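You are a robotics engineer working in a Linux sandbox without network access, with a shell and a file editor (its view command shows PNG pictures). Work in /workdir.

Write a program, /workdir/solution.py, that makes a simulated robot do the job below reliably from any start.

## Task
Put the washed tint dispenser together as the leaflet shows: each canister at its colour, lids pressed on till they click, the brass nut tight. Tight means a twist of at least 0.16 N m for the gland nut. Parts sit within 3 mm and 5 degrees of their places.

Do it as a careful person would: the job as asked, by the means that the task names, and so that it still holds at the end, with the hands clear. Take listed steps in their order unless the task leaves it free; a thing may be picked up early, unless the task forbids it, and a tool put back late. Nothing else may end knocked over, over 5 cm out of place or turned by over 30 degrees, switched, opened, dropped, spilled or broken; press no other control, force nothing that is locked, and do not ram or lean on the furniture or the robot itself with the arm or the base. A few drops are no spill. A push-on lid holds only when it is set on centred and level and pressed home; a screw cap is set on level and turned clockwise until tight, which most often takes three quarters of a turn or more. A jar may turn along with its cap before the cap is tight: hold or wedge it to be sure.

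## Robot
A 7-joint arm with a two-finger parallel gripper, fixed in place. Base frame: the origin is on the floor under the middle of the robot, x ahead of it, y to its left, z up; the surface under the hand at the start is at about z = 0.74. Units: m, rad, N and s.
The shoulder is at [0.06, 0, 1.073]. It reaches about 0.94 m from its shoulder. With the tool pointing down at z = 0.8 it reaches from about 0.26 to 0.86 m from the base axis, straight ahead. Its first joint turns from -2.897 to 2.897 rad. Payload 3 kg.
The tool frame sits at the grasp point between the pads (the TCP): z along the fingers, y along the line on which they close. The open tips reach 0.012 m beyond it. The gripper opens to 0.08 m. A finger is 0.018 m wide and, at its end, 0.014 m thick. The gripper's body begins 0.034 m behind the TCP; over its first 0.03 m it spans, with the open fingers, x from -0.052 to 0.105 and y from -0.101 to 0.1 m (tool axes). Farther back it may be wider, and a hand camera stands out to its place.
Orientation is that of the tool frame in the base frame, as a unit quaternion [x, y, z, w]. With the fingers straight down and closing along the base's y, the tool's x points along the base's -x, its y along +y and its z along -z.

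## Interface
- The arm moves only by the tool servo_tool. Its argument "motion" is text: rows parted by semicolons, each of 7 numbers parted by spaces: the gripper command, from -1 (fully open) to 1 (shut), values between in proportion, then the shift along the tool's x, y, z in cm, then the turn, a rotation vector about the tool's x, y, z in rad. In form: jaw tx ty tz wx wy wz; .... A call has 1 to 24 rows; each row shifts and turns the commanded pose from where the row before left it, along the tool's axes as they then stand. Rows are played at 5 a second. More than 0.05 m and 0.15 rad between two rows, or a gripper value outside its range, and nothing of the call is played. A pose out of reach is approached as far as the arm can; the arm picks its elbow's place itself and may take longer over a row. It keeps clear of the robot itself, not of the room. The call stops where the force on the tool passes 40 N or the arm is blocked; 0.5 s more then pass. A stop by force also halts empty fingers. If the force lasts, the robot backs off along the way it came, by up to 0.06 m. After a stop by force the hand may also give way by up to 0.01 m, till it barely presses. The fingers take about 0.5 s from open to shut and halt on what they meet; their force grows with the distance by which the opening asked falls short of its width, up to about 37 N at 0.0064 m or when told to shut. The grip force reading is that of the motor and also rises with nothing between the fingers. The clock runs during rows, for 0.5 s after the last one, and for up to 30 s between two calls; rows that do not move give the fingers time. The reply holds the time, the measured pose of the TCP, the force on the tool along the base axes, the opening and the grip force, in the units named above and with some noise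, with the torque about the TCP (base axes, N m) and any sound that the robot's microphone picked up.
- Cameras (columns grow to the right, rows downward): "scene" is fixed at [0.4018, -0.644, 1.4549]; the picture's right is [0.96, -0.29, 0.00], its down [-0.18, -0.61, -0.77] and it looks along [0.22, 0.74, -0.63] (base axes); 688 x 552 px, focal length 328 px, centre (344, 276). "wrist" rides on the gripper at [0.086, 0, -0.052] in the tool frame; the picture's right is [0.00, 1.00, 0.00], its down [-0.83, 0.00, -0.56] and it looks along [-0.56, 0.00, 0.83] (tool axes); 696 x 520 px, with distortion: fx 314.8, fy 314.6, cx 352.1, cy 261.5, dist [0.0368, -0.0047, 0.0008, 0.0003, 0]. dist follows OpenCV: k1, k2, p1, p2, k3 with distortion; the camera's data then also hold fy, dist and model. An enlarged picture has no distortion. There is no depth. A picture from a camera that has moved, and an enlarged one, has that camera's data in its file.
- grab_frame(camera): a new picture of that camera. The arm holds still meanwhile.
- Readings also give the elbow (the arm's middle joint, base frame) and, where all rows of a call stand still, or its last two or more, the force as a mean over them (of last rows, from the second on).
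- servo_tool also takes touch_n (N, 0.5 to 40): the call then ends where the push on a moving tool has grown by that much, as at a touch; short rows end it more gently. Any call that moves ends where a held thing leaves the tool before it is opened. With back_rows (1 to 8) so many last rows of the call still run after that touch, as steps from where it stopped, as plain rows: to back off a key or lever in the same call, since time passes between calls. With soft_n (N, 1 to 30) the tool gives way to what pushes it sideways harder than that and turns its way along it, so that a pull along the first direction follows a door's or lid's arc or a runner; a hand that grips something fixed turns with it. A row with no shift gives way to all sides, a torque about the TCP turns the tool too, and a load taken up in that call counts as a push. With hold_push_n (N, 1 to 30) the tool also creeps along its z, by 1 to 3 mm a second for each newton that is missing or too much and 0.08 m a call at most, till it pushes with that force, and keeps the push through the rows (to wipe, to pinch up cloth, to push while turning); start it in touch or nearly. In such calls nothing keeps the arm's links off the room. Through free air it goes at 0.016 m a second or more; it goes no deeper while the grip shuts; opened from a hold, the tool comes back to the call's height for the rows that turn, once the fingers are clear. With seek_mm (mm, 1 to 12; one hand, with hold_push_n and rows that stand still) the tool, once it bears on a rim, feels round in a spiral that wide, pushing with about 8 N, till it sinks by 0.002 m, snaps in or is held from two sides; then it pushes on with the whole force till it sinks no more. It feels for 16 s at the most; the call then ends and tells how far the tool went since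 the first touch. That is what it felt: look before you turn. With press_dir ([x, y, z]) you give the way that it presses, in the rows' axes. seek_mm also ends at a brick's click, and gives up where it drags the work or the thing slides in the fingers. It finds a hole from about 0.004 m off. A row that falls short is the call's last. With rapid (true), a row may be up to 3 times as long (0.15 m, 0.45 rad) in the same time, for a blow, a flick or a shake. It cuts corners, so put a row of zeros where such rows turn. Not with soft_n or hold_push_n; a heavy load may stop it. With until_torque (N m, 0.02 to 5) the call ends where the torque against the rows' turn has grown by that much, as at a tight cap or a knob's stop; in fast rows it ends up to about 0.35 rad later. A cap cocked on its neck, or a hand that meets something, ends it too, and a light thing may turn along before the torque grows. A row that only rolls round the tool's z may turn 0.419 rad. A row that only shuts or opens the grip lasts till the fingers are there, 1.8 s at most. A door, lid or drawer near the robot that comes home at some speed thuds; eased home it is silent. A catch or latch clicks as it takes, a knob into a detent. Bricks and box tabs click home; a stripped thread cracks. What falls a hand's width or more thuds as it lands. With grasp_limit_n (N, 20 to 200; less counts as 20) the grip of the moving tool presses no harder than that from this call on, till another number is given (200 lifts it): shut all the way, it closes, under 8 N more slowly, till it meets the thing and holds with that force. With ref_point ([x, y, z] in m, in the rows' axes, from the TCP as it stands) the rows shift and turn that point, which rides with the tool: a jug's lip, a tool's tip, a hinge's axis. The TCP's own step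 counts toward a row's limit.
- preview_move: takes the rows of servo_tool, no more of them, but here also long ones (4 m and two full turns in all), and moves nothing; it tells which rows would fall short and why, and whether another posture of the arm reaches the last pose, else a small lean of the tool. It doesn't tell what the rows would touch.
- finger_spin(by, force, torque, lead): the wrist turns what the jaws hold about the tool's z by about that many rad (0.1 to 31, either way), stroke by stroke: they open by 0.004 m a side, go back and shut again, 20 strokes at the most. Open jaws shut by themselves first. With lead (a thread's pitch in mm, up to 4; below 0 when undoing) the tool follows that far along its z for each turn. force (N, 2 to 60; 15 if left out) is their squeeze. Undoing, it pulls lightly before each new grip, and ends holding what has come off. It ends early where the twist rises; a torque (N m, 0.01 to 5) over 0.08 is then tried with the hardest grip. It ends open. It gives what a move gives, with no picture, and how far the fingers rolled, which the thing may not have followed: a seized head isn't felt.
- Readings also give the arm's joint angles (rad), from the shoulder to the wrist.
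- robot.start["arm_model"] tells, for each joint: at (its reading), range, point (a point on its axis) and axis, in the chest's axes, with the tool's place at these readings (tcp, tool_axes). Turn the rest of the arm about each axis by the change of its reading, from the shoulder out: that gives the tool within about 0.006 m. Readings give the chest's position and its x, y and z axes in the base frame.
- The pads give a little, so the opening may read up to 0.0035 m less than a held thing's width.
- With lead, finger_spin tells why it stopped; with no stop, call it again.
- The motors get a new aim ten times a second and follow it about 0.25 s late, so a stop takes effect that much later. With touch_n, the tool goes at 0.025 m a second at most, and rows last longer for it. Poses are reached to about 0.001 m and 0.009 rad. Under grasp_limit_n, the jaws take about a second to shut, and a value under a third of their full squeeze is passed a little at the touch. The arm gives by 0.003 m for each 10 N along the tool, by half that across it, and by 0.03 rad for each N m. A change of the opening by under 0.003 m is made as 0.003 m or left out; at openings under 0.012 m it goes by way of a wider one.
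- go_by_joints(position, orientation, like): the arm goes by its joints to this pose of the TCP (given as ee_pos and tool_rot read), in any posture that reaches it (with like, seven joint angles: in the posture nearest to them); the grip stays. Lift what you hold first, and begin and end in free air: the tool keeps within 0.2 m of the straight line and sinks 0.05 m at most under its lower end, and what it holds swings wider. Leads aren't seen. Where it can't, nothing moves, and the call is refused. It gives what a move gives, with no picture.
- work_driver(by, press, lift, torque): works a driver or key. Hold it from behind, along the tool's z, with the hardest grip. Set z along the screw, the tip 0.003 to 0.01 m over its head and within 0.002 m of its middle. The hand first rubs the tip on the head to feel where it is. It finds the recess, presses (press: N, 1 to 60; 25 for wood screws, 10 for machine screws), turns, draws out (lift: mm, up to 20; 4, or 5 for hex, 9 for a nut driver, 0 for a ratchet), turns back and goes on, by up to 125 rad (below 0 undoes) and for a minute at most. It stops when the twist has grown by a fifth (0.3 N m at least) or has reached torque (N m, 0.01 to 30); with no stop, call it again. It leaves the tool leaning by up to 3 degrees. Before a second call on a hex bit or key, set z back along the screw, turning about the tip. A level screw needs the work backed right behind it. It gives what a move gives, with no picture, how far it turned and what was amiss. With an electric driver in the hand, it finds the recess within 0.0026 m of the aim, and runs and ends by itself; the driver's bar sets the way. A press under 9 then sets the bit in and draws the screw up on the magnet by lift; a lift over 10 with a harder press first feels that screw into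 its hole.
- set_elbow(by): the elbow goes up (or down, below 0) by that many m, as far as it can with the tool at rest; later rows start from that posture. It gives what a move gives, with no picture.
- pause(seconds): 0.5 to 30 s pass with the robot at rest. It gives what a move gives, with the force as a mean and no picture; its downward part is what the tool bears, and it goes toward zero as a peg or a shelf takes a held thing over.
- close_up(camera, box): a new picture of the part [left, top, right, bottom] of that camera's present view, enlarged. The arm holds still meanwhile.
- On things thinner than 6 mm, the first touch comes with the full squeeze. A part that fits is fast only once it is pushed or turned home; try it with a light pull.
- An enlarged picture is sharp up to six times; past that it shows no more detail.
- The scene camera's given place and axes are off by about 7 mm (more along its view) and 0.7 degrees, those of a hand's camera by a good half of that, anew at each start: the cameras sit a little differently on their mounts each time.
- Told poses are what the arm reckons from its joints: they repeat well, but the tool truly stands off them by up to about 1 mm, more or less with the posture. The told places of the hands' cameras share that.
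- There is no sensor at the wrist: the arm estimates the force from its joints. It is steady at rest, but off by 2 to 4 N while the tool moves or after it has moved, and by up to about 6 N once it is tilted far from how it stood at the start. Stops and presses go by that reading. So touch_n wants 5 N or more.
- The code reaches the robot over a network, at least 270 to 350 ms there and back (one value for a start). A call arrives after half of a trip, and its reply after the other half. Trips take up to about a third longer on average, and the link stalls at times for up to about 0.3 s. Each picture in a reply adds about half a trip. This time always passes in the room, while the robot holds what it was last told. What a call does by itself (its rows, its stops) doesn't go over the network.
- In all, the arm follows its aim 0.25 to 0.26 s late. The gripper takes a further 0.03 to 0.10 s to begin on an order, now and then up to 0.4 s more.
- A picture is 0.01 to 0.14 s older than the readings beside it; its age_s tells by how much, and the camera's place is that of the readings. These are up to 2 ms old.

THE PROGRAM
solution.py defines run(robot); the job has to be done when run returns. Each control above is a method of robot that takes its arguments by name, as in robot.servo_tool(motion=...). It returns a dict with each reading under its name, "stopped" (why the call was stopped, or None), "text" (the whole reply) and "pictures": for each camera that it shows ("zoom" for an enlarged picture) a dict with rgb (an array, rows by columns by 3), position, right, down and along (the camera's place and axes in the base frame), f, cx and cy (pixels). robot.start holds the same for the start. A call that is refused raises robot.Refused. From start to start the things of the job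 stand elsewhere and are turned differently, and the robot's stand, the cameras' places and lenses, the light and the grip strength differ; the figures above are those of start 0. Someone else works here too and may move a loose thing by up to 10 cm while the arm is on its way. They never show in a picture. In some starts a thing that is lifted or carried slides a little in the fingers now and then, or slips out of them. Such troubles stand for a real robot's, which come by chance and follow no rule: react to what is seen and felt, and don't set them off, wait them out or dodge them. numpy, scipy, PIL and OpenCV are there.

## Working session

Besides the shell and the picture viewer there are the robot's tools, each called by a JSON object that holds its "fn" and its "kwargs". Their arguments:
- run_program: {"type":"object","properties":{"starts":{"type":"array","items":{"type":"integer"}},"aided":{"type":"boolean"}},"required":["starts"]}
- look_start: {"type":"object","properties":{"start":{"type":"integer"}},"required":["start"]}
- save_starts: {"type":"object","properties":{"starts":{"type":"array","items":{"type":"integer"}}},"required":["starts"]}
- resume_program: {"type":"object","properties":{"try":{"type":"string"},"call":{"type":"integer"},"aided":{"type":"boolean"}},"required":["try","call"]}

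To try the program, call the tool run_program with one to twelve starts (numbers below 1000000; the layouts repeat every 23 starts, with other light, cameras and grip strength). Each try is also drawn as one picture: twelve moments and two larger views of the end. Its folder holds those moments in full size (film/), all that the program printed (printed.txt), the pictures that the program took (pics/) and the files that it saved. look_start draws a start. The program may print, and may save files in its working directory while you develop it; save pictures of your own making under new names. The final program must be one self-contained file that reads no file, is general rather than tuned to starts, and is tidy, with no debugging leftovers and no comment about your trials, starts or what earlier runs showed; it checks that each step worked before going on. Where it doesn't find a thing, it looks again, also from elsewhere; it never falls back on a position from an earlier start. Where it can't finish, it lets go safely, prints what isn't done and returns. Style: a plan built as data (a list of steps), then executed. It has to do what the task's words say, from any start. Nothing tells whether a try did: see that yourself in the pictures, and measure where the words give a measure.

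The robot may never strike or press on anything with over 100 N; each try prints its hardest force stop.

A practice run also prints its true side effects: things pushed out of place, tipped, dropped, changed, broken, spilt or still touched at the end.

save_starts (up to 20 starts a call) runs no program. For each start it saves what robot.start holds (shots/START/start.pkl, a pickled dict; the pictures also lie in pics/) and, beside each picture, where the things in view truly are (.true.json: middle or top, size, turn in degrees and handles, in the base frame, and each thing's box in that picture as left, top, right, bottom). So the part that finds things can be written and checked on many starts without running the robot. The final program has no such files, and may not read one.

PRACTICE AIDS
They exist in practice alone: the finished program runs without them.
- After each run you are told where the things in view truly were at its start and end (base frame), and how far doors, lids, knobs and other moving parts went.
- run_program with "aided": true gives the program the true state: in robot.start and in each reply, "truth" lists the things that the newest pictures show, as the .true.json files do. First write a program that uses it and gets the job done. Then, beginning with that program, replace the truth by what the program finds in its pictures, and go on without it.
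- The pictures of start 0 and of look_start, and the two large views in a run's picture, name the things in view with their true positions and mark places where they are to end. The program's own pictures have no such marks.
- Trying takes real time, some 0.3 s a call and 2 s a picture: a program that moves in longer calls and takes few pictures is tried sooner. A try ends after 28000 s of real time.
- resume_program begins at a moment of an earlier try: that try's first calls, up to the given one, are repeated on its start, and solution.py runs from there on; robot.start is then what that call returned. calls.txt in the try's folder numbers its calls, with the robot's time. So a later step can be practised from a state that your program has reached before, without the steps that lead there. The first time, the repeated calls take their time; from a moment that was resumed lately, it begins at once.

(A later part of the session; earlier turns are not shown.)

{"fn": "run_program", "kwargs": {"starts": [22,14,17,23,25,27,29,31]}}

```text
start 22: the program ran to its end; ended at 1223 s after 695 calls; force stops 0; side effects: none; picture: runs/035_start22/film.png
truly, at the start (base frame, m): red tint canister middle [0.845, 0.065, 0.777], turned -156.0 degrees; stirring paddle middle [0.492, 0.265, 0.794], turned 130.0 degrees; yellow tint canister middle [0.792, -0.181, 0.777], turned 26.0 degrees; stirring paddle middle [0.381, -0.055, 0.794], turned 72.0 degrees; blue tint canister middle [0.755, 0.1, 0.777], turned -74.0 degrees; stirring paddle middle [0.366, 0.243, 0.794], turned -163.0 degrees; pump plunger middle [0.442, 0.082, 0.801], turned -161.0 degrees; canister lid middle [0.856, 0.193, 0.746], turned -144.0 degrees; canister lid middle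 [0.569, 0.224, 0.746], turned 96.0 degrees; canister lid middle [0.542, 0.12, 0.746], turned -102.0 degrees; gland nut middle [0.445, 0.157, 0.747], turned -85.0 degrees; leaflet middle [0.492, -0.23, 0.873], turned -177.0 degrees; light switch rocker middle [0.15, -0.334, 1.193], turned to 7.0 degrees (shut -7.0, open 7.0); plunger holder middle [0.442, 0.082, 0.755], turned -161.0 degrees
truly, at the end (base frame, m): red tint canister middle [0.662, -0.015, 0.822], turned -146.0 degrees; stirring paddle middle [0.587, -0.016, 0.844], turned 98.0 degrees; yellow tint canister middle [0.588, -0.015, 0.822], turned 84.0 degrees; stirring paddle middle [0.663, -0.015, 0.844], turned 108.0 degrees; blue tint canister middle [0.512, -0.015, 0.822], turned -76.0 degrees; stirring paddle middle [0.512, -0.015, 0.844], turned 155.0 degrees; pump plunger middle [0.437, -0.015, 0.841], turned 176.0 degrees; canister lid middle [0.512, -0.015, 0.858], turned -152.0 degrees; canister lid middle [0.588, -0.015, 0.858], turned 71.0 degrees; canister lid middle [0.662, -0.015, 0.859], turned -114.0 degrees; gland nut middle [0.438, -0.015, 0.852], turned -109.0 degrees; plunger holder middle [0.442, 0.082, 0.755], turned -161.0 degrees; leaflet middle [0.492, -0.23, 0.873], turned -177.0 degrees
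truly, parts that move: light switch rocker turns from -7 (shut) to 7 (open) degrees: 7 at the start, 7 to 7 on the way, 7 at the end
red canister (red seat): it slipped out of the fingers
lid (red seat): it is no longer where it was

start 14: the program ran to its end; ended at 1124 s after 624 calls; force stops 0; side effects: none; picture: runs/035_start14/film.png
truly, at the start (base frame, m): red tint canister middle [0.734, 0.099, 0.777], turned -81.0 degrees; stirring paddle middle [0.502, 0.006, 0.794], turned 27.0 degrees; yellow tint canister middle [0.721, 0.013, 0.777], turned 16.0 degrees; stirring paddle middle [0.459, -0.419, 0.794], turned -9.0 degrees; blue tint canister middle [0.581, -0.014, 0.777], turned -69.0 degrees; stirring paddle middle [0.62, -0.441, 0.794], turned 176.0 degrees; pump plunger middle [0.615, -0.313, 0.801], turned -66.0 degrees; canister lid middle [0.616, 0.092, 0.746], turned 17.0 degrees; canister lid middle [0.469, -0.168, 0.746], turned -97.0 degrees; canister lid middle [0.551, -0.229, 0.746], turned 3.0 degrees; gland nut middle [0.438, -0.263, 0.747], turned -75.0 degrees
truly, at the end (base frame, m): red tint canister middle [0.715, -0.088, 0.822], turned -96.0 degrees; stirring paddle middle [0.714, -0.164, 0.844], turned 10.0 degrees; yellow tint canister middle [0.715, -0.164, 0.822], turned 24.0 degrees; stirring paddle middle [0.714, -0.238, 0.844], turned 21.0 degrees; blue tint canister middle [0.715, -0.238, 0.822], turned -51.0 degrees; stirring paddle middle [0.714, -0.088, 0.844], turned -151.0 degrees; pump plunger middle [0.715, -0.312, 0.841], turned -63.0 degrees; canister lid middle [0.715, -0.164, 0.858], turned 24.0 degrees; canister lid middle [0.715, -0.238, 0.858], turned -56.0 degrees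; canister lid middle [0.715, -0.088, 0.858], turned 44.0 degrees; gland nut middle [0.715, -0.312, 0.852], turned -27.0 degrees; plunger holder middle [0.615, -0.313, 0.755], turned -66.0 degrees; leaflet middle [0.885, -0.107, 0.873], turned -90.0 degrees

start 17: the program ran to its end; ended at 362 s after 198 calls; force stops 0; side effects: none; picture: runs/035_start17/film.png
truly, at the start (base frame, m): red tint canister middle [0.766, -0.05, 0.777], turned -171.0 degrees; stirring paddle middle [0.498, 0.229, 0.794], turned -145.0 degrees; yellow tint canister middle [0.828, -0.154, 0.777], turned 166.0 degrees; stirring paddle middle [0.428, 0.082, 0.794], turned 42.0 degrees; blue tint canister middle [0.629, 0.089, 0.777], turned -163.0 degrees; stirring paddle middle [0.529, 0.069, 0.794], turned -116.0 degrees; pump plunger middle [0.326, 0.042, 0.801], turned 173.0 degrees; canister lid middle [0.837, 0.061, 0.746], turned -50.0 degrees; canister lid middle [0.783, 0.286, 0.746], turned -60.0 degrees; canister lid middle [0.699, 0.171, 0.746], turned -99.0 degrees; gland nut middle [0.495, 0.14, 0.747], turned 168.0 degrees; light switch rocker middle [0.15, -0.334, 1.193], turned to 7.0 degrees (shut -7.0, open 7.0); leaflet middle [0.453, -0.19, 0.873], turned -179.0 degrees; plunger holder middle [0.326, 0.042, 0.755], turned 173.0 degrees
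truly, at the end (base frame, m): red tint canister middle [0.661, -0.015, 0.822], turned -169.0 degrees; stirring paddle middle [0.498, 0.229, 0.794], turned -145.0 degrees; yellow tint canister middle [0.77, -0.059, 0.765], turned -148.0 degrees; stirring paddle middle [0.428, 0.082, 0.794], turned 42.0 degrees; blue tint canister middle [0.629, 0.089, 0.777], turned -163.0 degrees; stirring paddle middle [0.529, 0.069, 0.794], turned -116.0 degrees; pump plunger middle [0.326, 0.042, 0.801], turned 173.0 degrees; canister lid middle [0.837, 0.061, 0.746], turned -50.0 degrees; canister lid middle [0.783, 0.286, 0.746], turned -60.0 degrees; canister lid middle [0.699, 0.171, 0.746], turned -99.0 degrees; gland nut middle [0.495, 0.14, 0.747], turned 168.0 degrees; long post middle [0.955, -0.02, 0.811], turned -180.0 degrees; long post middle [0.955, 0.04, 0.811], turned -180.0 degrees; leaflet middle [0.453, -0.19, 0.873], turned -179.0 degrees; short post middle [0.955, 0.1, 0.783], turned -180.0 degrees; post holder middle [0.955, 0.07, 0.75], turned 180.0 degrees
truly, parts that move: light switch rocker turns from -7 (shut) to 7 (open) degrees: 7 at the start, 7 to 7 on the way, 7 at the end
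yellow canister (yellow seat): it slipped out of the fingers
):
  File "solution.py", line 1412, in run
    try: _run(Spy(robot))
         ~~~~^^^^^^^^^^^^
  File "solution.py", line 1364, in run
    job.do(left[0])
    ~~~~~~^^^^^^^^^
  File "solution.py", line 1323, in do
    action(self, step)
    ~~~~~~^^^^^^^^^^^^
  File "solution.py", line 1398, in inner
    out = action(job, step)
  File "solution.py", line 1086, in find
    part = self.sight(kind)
  File "solution.py", line 1074, in sight
    shown = bench.notice(bench.look_at(at_height(expected.middle, TABLE), 0, -0.3, TRAVEL))
  File "solution.py", line 933, in notice
    strays = [self.locate([view], part) for part in self.parts if part.stray]
              ~~~~~~~~~~~^^^^^^^^^^^^^^
  File "solution.py", line 858, in locate
    (0.004,) * 2 * part.stray + REACHES, self.screens(part.middle))
    ~~~~~~~~~~~~~^~~~~~~~~~~~
TypeError: can't multiply sequence by non-int of type 'numpy.bool'

start 23: the program ran to its end; ended at 396 s after 212 calls; force stops 0; side effects: none; picture: runs/035_start23/film.png
truly, at the start (base frame, m): red tint canister middle [0.372, 0.68, 0.777], turned -136.0 degrees; stirring paddle middle [0.534, 0.246, 0.794], turned -114.0 degrees; yellow tint canister middle [0.526, 0.726, 0.777], turned -59.0 degrees; stirring paddle middle [0.607, 0.174, 0.794], turned 129.0 degrees; blue tint canister middle [0.459, 0.591, 0.777], turned -51.0 degrees; stirring paddle middle [0.624, 0.392, 0.794], turned 119.0 degrees; pump plunger middle [0.797, 0.285, 0.801], turned -48.0 degrees; canister lid middle [0.324, 0.446, 0.746], turned -103.0 degrees; canister lid middle [0.469, 0.309, 0.746], turned 113.0 degrees; canister lid middle [0.506, 0.423, 0.746], turned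 40.0 degrees; gland nut middle [0.466, 0.48, 0.747], turned -33.0 degrees; short post middle [0.237, 0.668, 0.783], turned -45.0 degrees
truly, at the end (base frame, m): red tint canister middle [0.568, 0.584, 0.822], turned -153.0 degrees; stirring paddle middle [0.534, 0.246, 0.794], turned -114.0 degrees; yellow tint canister middle [0.477, 0.765, 0.765], turned -129.0 degrees; stirring paddle middle [0.607, 0.174, 0.794], turned 129.0 degrees; blue tint canister middle [0.459, 0.591, 0.777], turned -51.0 degrees; stirring paddle middle [0.624, 0.392, 0.794], turned 119.0 degrees; pump plunger middle [0.797, 0.285, 0.801], turned -48.0 degrees; canister lid middle [0.324, 0.446, 0.746], turned -103.0 degrees; canister lid middle [0.469, 0.309, 0.746], turned 113.0 degrees; canister lid middle [0.506, 0.423, 0.746], turned 40.0 degrees; gland nut middle [0.466, 0.48, 0.747], turned -33.0 degrees; long post middle [0.322, 0.753, 0.811], turned -45.0 degrees; long post middle [0.364, 0.795, 0.811], turned -45.0 degrees; short post middle [0.279, 0.711, 0.783], turned -45.0 degrees; short post middle [0.237, 0.668, 0.783], turned -45.0 degrees; post holder middle [0.301, 0.732, 0.75], turned -45.0 degrees
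yellow canister (yellow seat): it slipped out of the fingers
):
  File "solution.py", line 1412, in run
    try: _run(Spy(robot))
         ~~~~^^^^^^^^^^^^
  File "solution.py", line 1364, in run
    job.do(left[0])
    ~~~~~~^^^^^^^^^
  File "solution.py", line 1323, in do
    action(self, step)
    ~~~~~~^^^^^^^^^^^^
  File "solution.py", line 1398, in inner
    out = action(job, step)
  File "solution.py", line 1086, in find
    part = self.sight(kind)
  File "solution.py", line 1074, in sight
    shown = bench.notice(bench.look_at(at_height(expected.middle, TABLE), 0, -0.3, TRAVEL))
  File "solution.py", line 933, in notice
    strays = [self.locate([view], part) for part in self.parts if part.stray]
              ~~~~~~~~~~~^^^^^^^^^^^^^^
  File "solution.py", line 858, in locate
    (0.004,) * 2 * part.stray + REACHES, self.screens(part.middle))
    ~~~~~~~~~~~~~^~~~~~~~~~~~
TypeError: can't multiply sequence by non-int of type 'numpy.bool'

start 25: the program ran to its end; ended at 1120 s after 628 calls; force stops 0; side effects: none; picture: runs/035_start25/film.png
truly, at the start (base frame, m): red tint canister middle [0.4, 0.729, 0.777], turned -30.0 degrees; stirring paddle middle [0.554, 0.125, 0.794], turned -37.0 degrees; yellow tint canister middle [0.35, 0.602, 0.777], turned -31.0 degrees; stirring paddle middle [0.771, 0.347, 0.794], turned 109.0 degrees; blue tint canister middle [0.412, 0.524, 0.777], turned -19.0 degrees; stirring paddle middle [0.633, 0.349, 0.794], turned -152.0 degrees; pump plunger middle [0.695, 0.288, 0.801], turned -7.0 degrees; canister lid middle [0.297, 0.444, 0.746], turned -33.0 degrees; canister lid middle [0.363, 0.293, 0.746], turned -93.0 degrees; canister lid middle [0.538, 0.447, 0.746], turned 142.0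 degrees; gland nut middle [0.51, 0.349, 0.747], turned 122.0 degrees; plunger holder middle [0.695, 0.288, 0.755], turned -7.0 degrees
truly, at the end (base frame, m): red tint canister middle [0.533, 0.55, 0.822], turned -68.0 degrees; stirring paddle middle [0.639, 0.442, 0.844], turned -12.0 degrees; yellow tint canister middle [0.586, 0.496, 0.822], turned -37.0 degrees; stirring paddle middle [0.586, 0.496, 0.844], turned 164.0 degrees; blue tint canister middle [0.639, 0.443, 0.822], turned 8.0 degrees; stirring paddle middle [0.533, 0.55, 0.844], turned -68.0 degrees; pump plunger middle [0.691, 0.391, 0.841], turned 16.0 degrees; canister lid middle [0.586, 0.497, 0.859], turned -29.0 degrees; canister lid middle [0.639, 0.443, 0.858], turned -78.0 degrees; canister lid middle [0.533, 0.55, 0.858], turned -175.0 degrees; gland nut middle [0.691, 0.391, 0.852], turned 143.0 degrees; leaflet middle [0.795, 0.557, 0.873], turned -45.0 degrees; plunger holder middle [0.695, 0.288, 0.755], turned -7.0 degrees
truly, parts that move: light switch rocker turns from -7 (shut) to 7 (open) degrees: 7 at the start, 7 to 7 on the way, 7 at the end

start 27: the program ran to its end; ended at 1081 s after 635 calls; force stops 0; side effects: none; picture: runs/035_start27/film.png
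truly, at the start (base frame, m): red tint canister middle [0.28, 0.663, 0.777], turned -53.0 degrees; stirring paddle middle [0.739, 0.296, 0.794], turned 154.0 degrees; yellow tint canister middle [0.479, 0.705, 0.777], turned -11.0 degrees; stirring paddle middle [0.518, 0.378, 0.794], turned 131.0 degrees; blue tint canister middle [0.396, 0.627, 0.777], turned -41.0 degrees; stirring paddle middle [0.517, 0.22, 0.794], turned 62.0 degrees; pump plunger middle [0.62, 0.235, 0.801], turned -44.0 degrees; canister lid middle [0.182, 0.523, 0.746], turned -27.0 degrees; canister lid middle [0.346, 0.557, 0.746], turned 151.0 degrees; canister lid middle [0.296, 0.394, 0.746], turned -93.0 degrees; gland nut middle [0.51, 0.469, 0.747], turned -98.0 degrees; plunger holder middle [0.62, 0.235, 0.755], turned -44.0 degrees
truly, at the end (base frame, m): red tint canister middle [0.497, 0.584, 0.822], turned -71.0 degrees; stirring paddle middle [0.602, 0.478, 0.844], turned 173.0 degrees; yellow tint canister middle [0.55, 0.532, 0.822], turned 14.0 degrees; stirring paddle middle [0.497, 0.583, 0.844], turned 143.0 degrees; blue tint canister middle [0.603, 0.479, 0.822], turned -53.0 degrees; stirring paddle middle [0.55, 0.531, 0.844], turned 86.0 degrees; pump plunger middle [0.655, 0.426, 0.841], turned -25.0 degrees; canister lid middle [0.603, 0.479, 0.858], turned -40.0 degrees; canister lid middle [0.497, 0.584, 0.858], turned 164.0 degrees; canister lid middle [0.55, 0.532, 0.858], turned -90.0 degrees; gland nut middle [0.655, 0.426, 0.852], turned -39.0 degrees; leaflet middle [0.797, 0.579, 0.873], turned -43.0 degrees; plunger holder middle [0.62, 0.235, 0.755], turned -44.0 degrees

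start 29: the program ran to its end; ended at 1113 s after 649 calls; force stops 0; side effects: none; picture: runs/035_start29/film.png
truly, at the start (base frame, m): red tint canister middle [0.637, 0.156, 0.777], turned -143.0 degrees; stirring paddle middle [0.565, -0.449, 0.794], turned -61.0 degrees; yellow tint canister middle [0.729, 0.041, 0.777], turned -139.0 degrees; stirring paddle middle [0.742, -0.325, 0.794], turned -15.0 degrees; blue tint canister middle [0.605, 0.046, 0.777], turned 124.0 degrees; stirring paddle middle [0.538, -0.274, 0.794], turned 90.0 degrees; pump plunger middle [0.643, -0.372, 0.801], turned -95.0 degrees; canister lid middle [0.448, 0.1, 0.746], turned -74.0 degrees; canister lid middle [0.441, -0.065, 0.746], turned -118.0 degrees; canister lid middle [0.608, -0.093, 0.746], turned 175.0 degrees; gland nut middle [0.475, -0.223, 0.747], turned -47.0 degrees; plunger holder middle [0.643, -0.372, 0.755], turned -95.0 degrees
truly, at the end (base frame, m): red tint canister middle [0.716, -0.038, 0.822], turned -161.0 degrees; stirring paddle middle [0.715, -0.189, 0.844], turned -37.0 degrees; yellow tint canister middle [0.715, -0.113, 0.822], turned 149.0 degrees; stirring paddle middle [0.716, -0.039, 0.844], turned 31.0 degrees; blue tint canister middle [0.715, -0.189, 0.822], turned 140.0 degrees; stirring paddle middle [0.715, -0.113, 0.844], turned 110.0 degrees; pump plunger middle [0.715, -0.262, 0.841], turned -85.0 degrees; canister lid middle [0.715, -0.189, 0.858], turned -67.0 degrees; canister lid middle [0.715, -0.113, 0.859], turned -89.0 degrees; canister lid middle [0.716, -0.038, 0.858], turned -161.0 degrees; gland nut middle [0.715, -0.262, 0.852], turned -3.0 degrees; plunger holder middle [0.643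, -0.372, 0.755], turned -95.0 degrees; leaflet middle [0.898, -0.042, 0.873], turned -84.0 degrees
truly, parts that move: light switch rocker turns from -7 (shut) to 7 (open) degrees: 7 at the start, 7 to 7 on the way, 7 at the end
lid (red seat): it is no longer where it was

start 31: the program ran to its end; ended at 1252 s after 736 calls; force stops 0; side effects: none; picture: runs/035_start31/film.png
truly, at the start (base frame, m): red tint canister middle [0.511, 0.576, 0.777], turned 95.0 degrees; stirring paddle middle [0.639, 0.133, 0.794], turned -20.0 degrees; yellow tint canister middle [0.634, 0.658, 0.777], turned -128.0 degrees; stirring paddle middle [0.497, 0.293, 0.794], turned 84.0 degrees; blue tint canister middle [0.58, 0.504, 0.777], turned 159.0 degrees; stirring paddle middle [0.856, 0.042, 0.794], turned 28.0 degrees; pump plunger middle [0.714, 0.169, 0.801], turned -53.0 degrees; canister lid middle [0.39, 0.438, 0.746], turned 138.0 degrees; canister lid middle [0.517, 0.407, 0.746], turned 21.0 degrees; canister lid middle [0.605, 0.318, 0.746], turned 75.0 degrees; gland nut middle [0.686, 0.359, 0.747], turned -139.0 degrees; short post middle [0.343, 0.562, 0.783], turned -45.0 degrees; short post middle [0.385, 0.605, 0.783], turned -45.0 degrees; long post middle [0.428, 0.647, 0.811], turned -45.0 degrees; plunger holder middle [0.714, 0.169, 0.755], turned -53.0 degrees; post holder middle [0.407, 0.626, 0.75], turned -45.0 degrees
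truly, at the end (base frame, m): red tint canister middle [0.674, 0.479, 0.822], turned 80.0 degrees; stirring paddle middle [0.674, 0.478, 0.844], turned 7.0 degrees; yellow tint canister middle [0.726, 0.425, 0.822], turned -47.0 degrees; stirring paddle middle [0.727, 0.425, 0.844], turned 82.0 degrees; blue tint canister middle [0.779, 0.372, 0.822], turned 135.0 degrees; stirring paddle middle [0.779, 0.372, 0.844], turned 50.0 degrees; pump plunger middle [0.832, 0.321, 0.841], turned 78.0 degrees; canister lid middle [0.779, 0.372, 0.858], turned 53.0 degrees; canister lid middle [0.726, 0.425, 0.858], turned 42.0 degrees; canister lid middle [0.674, 0.479, 0.858], turned 105.0 degrees; gland nut middle [0.832, 0.32, 0.852], turned 171.0 degrees; leaflet middle [0.9, 0.52, 0.873], turned -44.0 degrees; plunger holder middle [0.714, 0.169, 0.755], turned -53.0 degrees
```

```bash
cd /workdir && ls && ls src dev && cat build.sh && wc -l src/*.py && cat src/a_base.py src/b_fit.py
```

```text
__pycache__
build.sh
dev
pics
runs
shots
solution.py
src
start0
dev:
ba.py
cal.pkl
cloud10.pkl
cloud13.pkl
cloud16.pkl
cloud2.pkl
cloud3.pkl
cloud6.pkl
d1.py
d2.py
e1.py
e2.py
e3.py
e4.py
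e5.py
e6.py
e7.py
e8.py
ed.py
go.sh
hooks.py
lib0.py
m1.py
m2.py
m3.py
mont.py
off.py
r1.py
r2.py
resume.py
rows.pkl
s1.py
s2.py
s3.py
s4.py
s5.py
s6.py
s7.py
show.py
src_032
sum.sh
t1.py
t10.py
t11.py
t12.py
t13.py
t14.py
t15.py
t16.py
t17.py
t18.py
t19.py
t2.py
t20.py
t21.py
t22.py
t23.py
t24.py
t25.py
t26.py
t3.py
t3b.py
t4.py
t5.py
t6.py
t7.py
t8.py
t9.py
vis0.py

src:
a_base.py
b_fit.py
c_stereo.py
d_parts.py
e_bench.py
f_job.py
#!/bin/sh
cd /workdir
if [ "$1" = final ]; then cat src/*.py | grep -v '^ *note(' > solution.py; else cat src/*.py dev/hooks.py > solution.py; fi
python -m py_compile solution.py && wc -l solution.py
  319 src/a_base.py
  153 src/b_fit.py
   52 src/c_stereo.py
  201 src/d_parts.py
  226 src/e_bench.py
  420 src/f_job.py
 1371 total
"""Assembles the tint dispenser: canisters, paddles, lids, plunger and gland nut.

All lengths are in metres and all places in the base frame, unless a name says otherwise.
"""
from dataclasses import dataclass, replace
from itertools import chain, product

import cv2
import numpy as np
from scipy.ndimage import gaussian_filter
from scipy.optimize import least_squares
from scipy.spatial.transform import Rotation

UP = np.array([0.0, 0.0, 1.0])
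TABLE = 0.7405
DECK = TABLE + 0.045
TRAVEL = 1.03


class Trouble(Exception):
    """A step did not come out as it should."""


def heading(angle):
    return np.array([np.cos(angle), np.sin(angle), 0.0])


def wrapped(angle):
    return (angle + np.pi) % (2 * np.pi) - np.pi


def at_height(point, z):
    return np.array([point[0], point[1], z])


def apart(a, b):
    """Horizontal distance."""
    return np.hypot(a[0] - b[0], a[1] - b[1])


# ---------------------------------------------------------------- the arm

SHOULDER = np.array([0.06, 0.0, 1.073])
YAW_RANGE = np.radians([-105, 195])
FULL_OPENING = 0.08
STILL = [[0] * 6] * 2


def attitude(yaw, tilt):
    """Tool axes for fingers that point down, leaning by tilt towards the heading yaw."""
    ahead, left = heading(yaw), heading(yaw + np.pi / 2)
    return np.c_[-np.cos(tilt) * ahead - np.sin(tilt) * UP, left, np.sin(tilt) * ahead - np.cos(tilt) * UP]


def azimuth(point):
    return np.arctan2(point[1], point[0] - SHOULDER[0])


def wrist_of(point, along):
    """The middle of the last joint, and the wrist centre, which stands off its axis towards the shoulder."""
    flange = point - 0.207 * along
    inward = np.cross(along, np.cross(SHOULDER - flange, along))
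    return flange, flange + 0.088 * inward / np.linalg.norm(inward)


def in_reach(point, yaw, tilt, span=0.712):
    flange, wrist = wrist_of(point, attitude(yaw, tilt)[:, 2])
    return (0.27 < np.linalg.norm(wrist - SHOULDER) < span and apart(flange, SHOULDER) > 0.29
            and YAW_RANGE[0] < yaw - azimuth(point) < YAW_RANGE[1])


def wrist_allows(point, yaw, tilt):
    """Whether the wrist stays bent the usual way and its last joint in range, with the elbow up."""
    _, left, along = attitude(yaw, tilt).T
    flange, wrist = wrist_of(point, along)
    span, out = np.linalg.norm(wrist - SHOULDER), heading(azimuth(flange))
    slant = np.arccos((SHOULDER - wrist)[2] / span) - np.arccos((0.393 ** 2 + span ** 2 - 0.326 ** 2) / (2 * 0.393 * span)) - 0.21
    hinge = np.cross(np.sin(slant) * out - np.cos(slant) * UP, along)
    turn = yaw - azimuth(point)
    roll = turn + wrapped(np.arctan2(np.cross(left, hinge) @ along, left @ hinge) - turn)
    return slant > np.arctan2(along @ out, -along[2]) - 0.1 and YAW_RANGE[0] < roll < YAW_RANGE[1]


def yaw_at(point, way):
    """A heading as a yaw, counted round the way that the wrist can turn at a point."""
    middle = azimuth(point) + YAW_RANGE.mean()
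    return middle + wrapped(way - middle)


def drawn_in(point, yaw, tilt):
    """The nearest place in easy reach, on the line from the shoulder's foot through the point."""
    way = heading(azimuth(point))
    for shift in sorted(np.arange(-0.5, 0.3, 0.004), key=abs):
        if in_reach(point + shift * way, yaw, tilt, 0.7):
            return point + shift * way
    raise Trouble('a pose is out of reach')


class Arm:
    """Turns poses into rows, and keeps track of the commanded pose that the rows build on."""

    def __init__(self, robot):
        self.robot = robot
        self.opening, self.heard = FULL_OPENING, ''
        self.read(robot.start)
        self.aim_here()

    def read(self, reply):
        self.reply = reply
        self.place = np.array(reply['ee_pos'])
        self.axes = Rotation.from_quat(reply['tool_rot']).as_matrix()
        self.width = reply['gripper_width']
        self.heard += str(reply.get('heard', ''))
        return reply

    def aim_here(self):
        self.aim, self.aim_axes = self.place.copy(), self.axes.copy()
        self.yaw = yaw_at(self.place, np.arctan2(-self.axes[0, 1], self.axes[1, 1]))
        self.tilt = np.arcsin(-self.axes[2, 0])

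    def play(self, rows, **guards):
        """Returns whether the rows ran to their end."""
        jaw = 1 - 2 * self.opening / FULL_OPENING
        for first in range(0, len(rows), 24):
            motion = '; '.join(' '.join(f'{v:.5f}' for v in (jaw, *row)) for row in rows[first:first + 24])
            try:
                reply = self.read(self.robot.servo_tool(motion=motion, **guards))
            except self.robot.Refused as refusal:
                self.aim_here()
                raise Trouble(f'a move was refused: {refusal}') from refusal
            if reply['stopped'] or any(key.startswith('out of reach') for key in reply):
                self.aim_here()
                if 'left the tool' in str(reply['stopped']):
                    raise Trouble('it slipped out of the fingers')
                return False
        return True

    def rows_to(self, point, yaw, tilt, step, turn=0.13):
        swing = abs(yaw - self.yaw) + abs(tilt - self.tilt)
        count = int(max(np.linalg.norm(point - self.aim) / step, swing / turn)) + 1
        rows, shift = [], (point - self.aim) / count
        for share in np.arange(1, count + 1) / count:
            axes = attitude(self.yaw + share * (yaw - self.yaw), self.tilt + share * (tilt - self.tilt))
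            rows.append([*(100 * shift @ self.aim_axes), *Rotation.from_matrix(self.aim_axes.T @ axes).as_rotvec()])
            self.aim_axes = axes
        self.aim, self.yaw, self.tilt = np.array(point), yaw, tilt
        return rows

    def run_through(self, poses, step):
        """Moves through free air, and takes its bearings anew where the commanded pose has crept off the reckoned one."""
        if not self.play([row for pose in poses for row in self.rows_to(*pose, step)]):
            raise Trouble(self.reply['stopped'] or 'a pose is out of reach')
        if np.linalg.norm(self.place - self.aim) > 0.0015 or abs(self.axes - self.aim_axes).max() > 0.012:
            self.aim_here()

    def move(self, point, yaw=None, tilt=None, step=0.025):
        self.run_through([(point, self.yaw if yaw is None else yaw, self.tilt if tilt is None else tilt)], step)

    def rise(self, z):
        self.move(at_height(self.aim, max(z, self.aim[2])))

    def shift(self, way, step=0.02, **guards):
        """A fine move without turning. Returns whether it ran to its end."""
        return self.play(self.rows_to(self.aim + way, self.yaw, self.tilt, step) + STILL, **guards)

    def right_elbow(self):
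        """Brings the elbow back over the line from shoulder to hand, for it wanders sideways on long moves."""
        joints = np.array(self.reply['joint angles'])
        if abs(joints[2]) < 0.35:
            return
        model, goal = self.robot.start['arm_model'], Rotation.from_matrix(self.aim_axes)

        def miss(angles):
            place, axes = np.array(model['tcp']), Rotation.from_matrix(np.transpose(model['tool_axes']))
            for angle, point, axis in zip((angles - model['at'])[::-1], model['point'][::-1], model['axis'][::-1]):
                turn = Rotation.from_rotvec(angle * np.array(axis))
                place, axes = point + turn.apply(place - point), turn * axes
            return np.r_[place + self.reply['chest position'] - self.aim, (axes * goal.inv()).as_rotvec(), angles[2]]

        seed = [azimuth(self.aim), joints[1], 0, joints[3], 0, joints[5], azimuth(self.aim) - self.yaw]
        try:
            self.read(self.robot.go_by_joints(position=self.aim.tolist(), orientation=goal.as_quat().tolist(),
                                              like=least_squares(miss, seed).x.tolist()))
        except self.robot.Refused:
            self.read(self.robot.set_elbow(by=0.3))

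    def travel(self, point, yaw, tilt, step=0.045):
        """A long move, kept within easy reach, with the elbow seen to on the way."""
        start, goal = np.r_[self.aim, self.yaw, self.tilt], np.r_[point, yaw, tilt]
        count = int(max(np.abs(goal - start)[3:].sum() / 0.12, np.linalg.norm(point - self.aim) / 0.04)) + 1
        for leg in np.array_split(np.linspace(start, goal, count + 1)[1:], count // 14 + 1):
            self.run_through([(drawn_in(pose[:3], *pose[3:]), *pose[3:]) for pose in leg], step)
            self.right_elbow()

    def sink(self, depth, step):
        """Goes straight down till a touch that lasts, since the force is only an estimate. Returns whether it got there."""
        goal = self.aim - depth * UP
        for _ in range(4):
            before = self.place[2]
            if self.shift(goal - self.aim, step, touch_n=6):
                return True
            if before - self.place[2] < 0.0015:
                break
        return False

    def push(self, force, twist=0.0, **guards):
        """Presses straight down with a force, meanwhile turning about the vertical, and eases off again."""
        rows = (self.rows_to(self.aim, self.yaw + twist, self.tilt, 1, 0.08) if twist else STILL) + STILL
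        if self.play(rows, hold_push_n=force, press_dir=(-UP @ self.aim_axes).tolist(), **guards):
            self.shift(0.0003 * force * UP)
            self.aim_here()

    def grip(self, opening):
        self.opening = opening
        self.play(STILL)
        return self.width


# ---------------------------------------------------------------- pictures

CAMERA_PLACE = np.array([0.086, 0.0, -0.052])
CAMERA_SIGHT = np.array([-0.562, 0.0, 0.827])
CELL = 0.0015


class View:
    """A picture of the hand's camera, with the tool's pose and the jaws' width at that time."""

    def __init__(self, reply, mount):
        picture = reply['pictures']['wrist']
        self.image = np.sqrt(cv2.GaussianBlur(picture['rgb'].astype(np.float32), (0, 0), 0.8) + 8)
        left, _, right = np.linalg.svd(np.c_[picture['right'], picture['down'], picture['along']])
        self.told_axes, self.told_eye = left @ right, np.array(picture['position'])
        self.focal = np.array([picture['f'], picture.get('fy', picture['f'])])
        self.centre = np.array([picture['cx'], picture['cy']]) - 0.5
        self.size = np.array(self.image.shape[1::-1])
        self.distortion = picture.get('dist', [0] * 5)
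        self.tool, self.tool_axes = np.array(reply['ee_pos']), Rotation.from_quat(reply['tool_rot']).as_matrix()
        self.width, self.held = reply['gripper_width'], []
        self.remount(mount)

    def remount(self, mount):
        """Sets how the camera sits off its told pose: a shift and a turn in its own axes."""
        self.eye = self.told_eye + self.told_axes @ mount[:3]
        self.axes = self.told_axes @ Rotation.from_rotvec(mount[3:]).as_matrix()

    def project(self, points):
        local = (points - self.eye) @ self.axes
        depth = np.maximum(local[..., 2], 1e-3)
        x, y = np.clip(local[..., 0] / depth, -2, 2), np.clip(local[..., 1] / depth, -2, 2)
        k1, k2, p1, p2, k3 = self.distortion
        rr = x * x + y * y
        gain = 1 + rr * (k1 + rr * (k2 + rr * k3))
        bent = [x * gain + 2 * p1 * x * y + p2 * (rr + 2 * x * x), y * gain + p1 * (rr + 2 * y * y) + 2 * p2 * x * y]
        return np.stack(bent, -1) * self.focal + self.centre

    def sample(self, pixels):
        pixels = pixels.astype(np.float32)
        return cv2.remap(self.image, pixels[..., 0], pixels[..., 1], cv2.INTER_LINEAR, borderMode=cv2.BORDER_REPLICATE)

    def tint(self, points):
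        """Red and blue against green on a plain face, as logarithms."""
        red, green, blue = np.log(np.median(self.sample(self.project(np.array([points])))[0], 0) ** 2 - 5)
        return np.array([red - green, blue - green])

    def inside(self, pixels):
        return ((pixels > 2) & (pixels < self.size - 3)).all(-1)


def grid(middle, half, z):
    steps = np.arange(-half, half, CELL)
    x, y = np.meshgrid(middle[0] + steps, middle[1] + steps, indexing='ij')
    return np.stack([x, y, np.full_like(x, z)], -1)


def ring_kernel(radius, width=0.7):
    half = int(radius / CELL + 3 * width) + 1
    x, y = np.mgrid[-half:half + 1, -half:half + 1]
    weight = np.exp(-0.5 * ((np.hypot(x, y) - radius / CELL) / width) ** 2)
    return weight / weight.sum(), np.exp(2j * np.arctan2(y, x))


def edge_grain(view, points):
    """The edges on a level grid, as complex numbers with twice the angle of their normals; and the colours there."""
    pixels = view.project(points)
    flat = view.sample(pixels)
    slope = (cv2.Scharr(flat, -1, 0, 1) + 1j * cv2.Scharr(flat, -1, 1, 0)) / 32
    return (slope ** 2).sum(2) / ((abs(slope) ** 2).sum(2) + 0.15 ** 2) * view.inside(pixels), flat


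def roundness(view, points, radii):
    """For each point of a level grid, how well edges trace circles of these radii round it (1 at best)."""
    grain, flat = edge_grain(view, points)
    score = 0
    for radius in radii:
        weight, direction = ring_kernel(radius)
        score = score + sum(cv2.filter2D(part(grain).copy(), -1, weight * part(direction)) for part in (np.real, np.imag))
    return score / len(radii), flat


HUES = {'red': (0.82, -0.41, -0.41), 'yellow': (0.49, 0.32, -0.81), 'blue': (-0.61, -0.16, 0.77)}
RING_ALONG = {'red': 0.075, 'yellow': 0.0, 'blue': -0.075}


def spot_dispenser(view, middle, half):
    """The best row of three coloured rings in a view: score (3 at best), middle ring's place, heading."""
    points = grid(middle, half, 0.8)
    score, flat = roundness(view, points, (0.0256, 0.030))
    tone = np.log(flat)
    contrast = cv2.filter2D(tone, -1, ring_kernel(0.028)[0]) - cv2.filter2D(tone, -1, ring_kernel(0.008, 3)[0])
    rings = {colour: cv2.dilate(score.clip(0, 1) * (contrast @ hue / 0.2).clip(0, 1), np.ones((3, 3)))
             for colour, hue in HUES.items()}
    found = []
    for angle in np.radians(np.arange(0, 360, 2)):
        total = sum(np.roll(rings[colour], np.rint(-along / CELL * heading(angle)[:2]).astype(int), (0, 1))
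                    for colour, along in RING_ALONG.items())
        cell = np.unravel_index(total.argmax(), total.shape)
        found.append((total[cell], points[cell], angle))
    return max(found, key=lambda entry: entry[0])


# ---------------------------------------------------------------- fitting round things to pictures

@dataclass(frozen=True)
class Shape:
    """A round thing on its foot: stacked drums (radius, bottom, top) and further circles (radius, height)."""
    drums: tuple
    circles: tuple = ()


def behind_drum(points, eye, radius, bottom, top):
    ray = eye - points
    ends = (np.array([[bottom + 2e-4], [top - 2e-4]]) - points[:, 2]) / (ray[:, 2] + 1e-9)
    enter, leave = ends.min(0).clip(0, 1), ends.max(0).clip(0, 1)
    nearest = (-(points * ray)[:, :2].sum(1) / (ray[:, :2] ** 2).sum(1)).clip(enter, leave)
    return (enter < leave) & (np.linalg.norm((points + nearest[:, None] * ray)[:, :2], axis=1) < radius - 1e-4)


def behind_fingers(view, points):
    eye, hidden = (view.eye - view.tool) @ view.tool_axes, False
    ray = (points - view.tool) @ view.tool_axes - eye + 1e-9
    for side in (-1, 1):
        for half, thick, front, back in ((0.0105, 0.017, 0.014, -0.012), (0.013, 0.03, -0.008, -0.06)):
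            box = np.array([[-half, side * (view.width / 2 - 0.001), back], [half, side * (view.width / 2 + thick), front]])
            ends = (box[:, None] - eye) / ray
            hidden = hidden | (ends.min(0).max(1) < np.minimum(ends.max(0).min(1), 1))
    return hidden


def outline(view, shape, foot, axes, others=()):
    """Points and tangents of the edges that a view should show of a shape, in the shape's own frame."""
    eye = (view.eye - foot) @ axes
    points, tangents = [], []
    for radius, z in {*shape.circles, *((radius, z) for radius, *ends in shape.drums for z in ends)}:
        turn = np.exp(2j * np.pi * np.linspace(0, 1, int(np.clip(3500 * radius, 16, 80)), endpoint=False))
        points.append(np.c_[radius * turn.real, radius * turn.imag, np.full(len(turn), z)])
        tangents.append(np.c_[-turn.imag, turn.real, np.zeros(len(turn))])
    for radius, bottom, top in shape.drums:
        heights = np.arange(bottom + 0.002, top - 0.001, 0.002)
        if np.hypot(*eye[:2]) > 1.5 * radius:
            for side in (-1, 1):
                angle = np.arctan2(eye[1], eye[0]) + side * np.arccos(radius / np.hypot(*eye[:2]))
                points.append(radius * heading(angle) + np.outer(heights, UP))
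                tangents.append(np.tile(UP, (len(heights), 1)))
    points, tangents = np.vstack(points), np.vstack(tangents)
    placed = foot + points @ axes.T
    shown = view.inside(view.project(placed)) & ~behind_fingers(view, placed)
    for other, other_foot, other_axes in ((shape, foot, axes), *view.held, *others):
        for drum in other.drums:
            shown &= ~behind_drum((placed - other_foot) @ other_axes, (view.eye - other_foot) @ other_axes, *drum)
    return points[shown], tangents[shown]


def likeness(view, shape, foot, axes, points, grain, shifts):
    """How well a level grid's edges trace a shape near the grid's middle, for each pair of shifts by so many cells."""
    local, tangents = outline(view, shape, foot, axes)
    rays = foot + np.array([local, local + 1e-4 * tangents]) @ axes.T - view.eye
    flat, further = view.eye + rays * (points[0, 0, 2] - view.eye[2]) / rays[..., 2:]
    i, j = np.rint((flat - points[0, 0])[:, :2] / CELL).astype(int).clip(-shifts[0], len(points) - shifts[-1] - 1).T
    normals = -np.exp(2j * np.angle((further - flat) @ [1, 1j, 0]))
    traced = grain[i[:, None, None] + shifts[:, None], j[:, None, None] + shifts]
    return np.tensordot(normals.conj(), traced, 1).real / max(len(local), 100)


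def find_edges(view, points, tangents, reach):
    """The strongest edge across each outline point: its pixel, its normal in metres per pixel, its weight."""
    pixels = view.project(points)
    along = view.project(points + 1e-4 * tangents) - pixels
    along /= np.linalg.norm(along, axis=1, keepdims=True) + 1e-12
    across = along[:, ::-1] * [1, -1]
    scale = view.focal[0] / ((points - view.eye) @ view.axes[:, 2])
    span = max(1.5, round(2 * reach * np.median(scale)) / 2)
    steps = np.arange(-span - 1, span + 1.1, 0.5)
    lines = pixels[:, None] + steps[:, None] * across[:, None]
    profile = sum(view.sample(lines + shift * along[:, None]) ** 2 for shift in (-1.5, 0, 1.5)) / 3
    slope = np.linalg.norm((profile[:, 2:] - profile[:, :-2]) / np.sqrt(4 * profile.mean(1, keepdims=True)), axis=2)
    peaks = (slope[:, 1:-1] >= slope[:, 2:]) & (slope[:, 1:-1] >= slope[:, :-2])
    best = (slope[:, 1:-1] * peaks * np.exp(-(steps[2:-2] / span) ** 2)).argmax(1)
    before, peak, after = (slope[np.arange(len(best)), best + k] for k in range(3))
    offset = steps[best + 2] + (0.25 * (before - after) / np.minimum(before - 2 * peak + after, -1e-6)).clip(-0.5, 0.5)
    weight = ((peak - 0.08) / 0.3).clip(0, 1) * peaks.any(1)
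    return pixels + offset[:, None] * across, across / scale[:, None], weight


REACHES = (0.002, 0.001, 0.0006)


def fit(views, model, guess, spread, reaches=REACHES, others=()):
    """Adjusts the numbers of model(numbers, view) -> [(shape, foot, axes)] to the edges in the views.

    The spread tells how far each number may be from its guess. Also returns the share of the outline that was met.
    """
    guess, stiffness = np.array(guess, float), np.asarray(spread, float) ** -2.0
    numbers, share = guess.copy(), 0.0
    for reach in reaches:
        seen = []
        for view in views:
            for index, (shape, foot, axes) in enumerate(model(numbers, view)):
                points, tangents = outline(view, shape, foot, axes, others)
                if len(points) > 8:
                    seen.append((view, index, points, *find_edges(view, foot + points @ axes.T, tangents @ axes.T, reach)))
        if not seen:
            return guess, 0.0

        def misses(trial):
            poses = {view: model(trial, view) for view in views}
            return np.concatenate([((view.project(poses[view][index][1] + points @ poses[view][index][2].T) - edge) * normal).sum(1)
                                   for view, index, points, edge, normal, _ in seen])

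        weights = np.concatenate([entry[-1] for entry in seen])
        pixel = np.concatenate([np.linalg.norm(entry[-2], axis=1) for entry in seen])
        miss = misses(numbers)
        slopes = np.stack([(misses(numbers + step) - miss) / 1e-5 for step in 1e-5 * np.eye(len(numbers))], 1)
        for _ in range(5):
            trust = weights / (1 + (miss / np.maximum(reach / 4, pixel / 3)) ** 2) / (pixel ** 2 + 0.0004 ** 2)
            change = np.linalg.solve(slopes.T @ (trust[:, None] * slopes) + np.diag(stiffness),
                                     slopes.T @ (trust * miss) + stiffness * (numbers - guess))
            numbers, miss = numbers - change, miss - slopes @ change
        share = np.sum(np.sqrt(weights) * (abs(miss) < np.maximum(0.0004, 0.6 * pixel))) / max(len(miss), 30)
    return numbers, share


EYE = np.eye(3)
RING_HEIGHT = 0.0135
RING = Shape((), ((0.030, RING_HEIGHT), (0.0256, RING_HEIGHT), (0.005, 0.0)))
BARREL = Shape(((0.0135, 0.04, 0.07),), ((0.0097, 0.07),))
BARREL_ALONG = -0.150


def calibrate(views, centre, angle):
    """Finds the dispenser's place and heading together with the way the camera sits on the hand."""
    def model(numbers, view):
        view.remount(numbers[4:])
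        row = [(RING, along) for along in RING_ALONG.values()] + [(BARREL, BARREL_ALONG)]
        return [(shape, numbers[:3] + along * heading(numbers[3]), EYE) for shape, along in row]

    def ring_pixels(view, middle, way):
        return view.project(middle + np.outer(list(RING_ALONG.values()), heading(way)))

    def misses(numbers):
        pulls = [(numbers - guess) / spread]
        for view, pixels in sightings:
            view.remount(numbers[4:])
            pulls.append((ring_pixels(view, numbers[:3] + RING_HEIGHT * UP, numbers[3]) - pixels).ravel() / 1.5)
        return np.concatenate(pulls)

    guess = np.array([*centre[:2], DECK, angle, *np.zeros(6)])
    spread = np.array([0.02, 0.02, 0.0007, 0.05, 0.004, 0.004, 0.008, 0.01, 0.01, 0.01])
    spots = [(view, *spot_dispenser(view, centre, 0.16)) for view in views]
    sightings = [(view, ring_pixels(view, middle, way)) for view, score, middle, way in spots if score > 1.5]
    rough = least_squares(misses, guess, x_scale=spread, loss='soft_l1').x
    return fit(views, model, rough, spread, (0.002, 0.002, 0.0015, 0.001, 0.0006))
```

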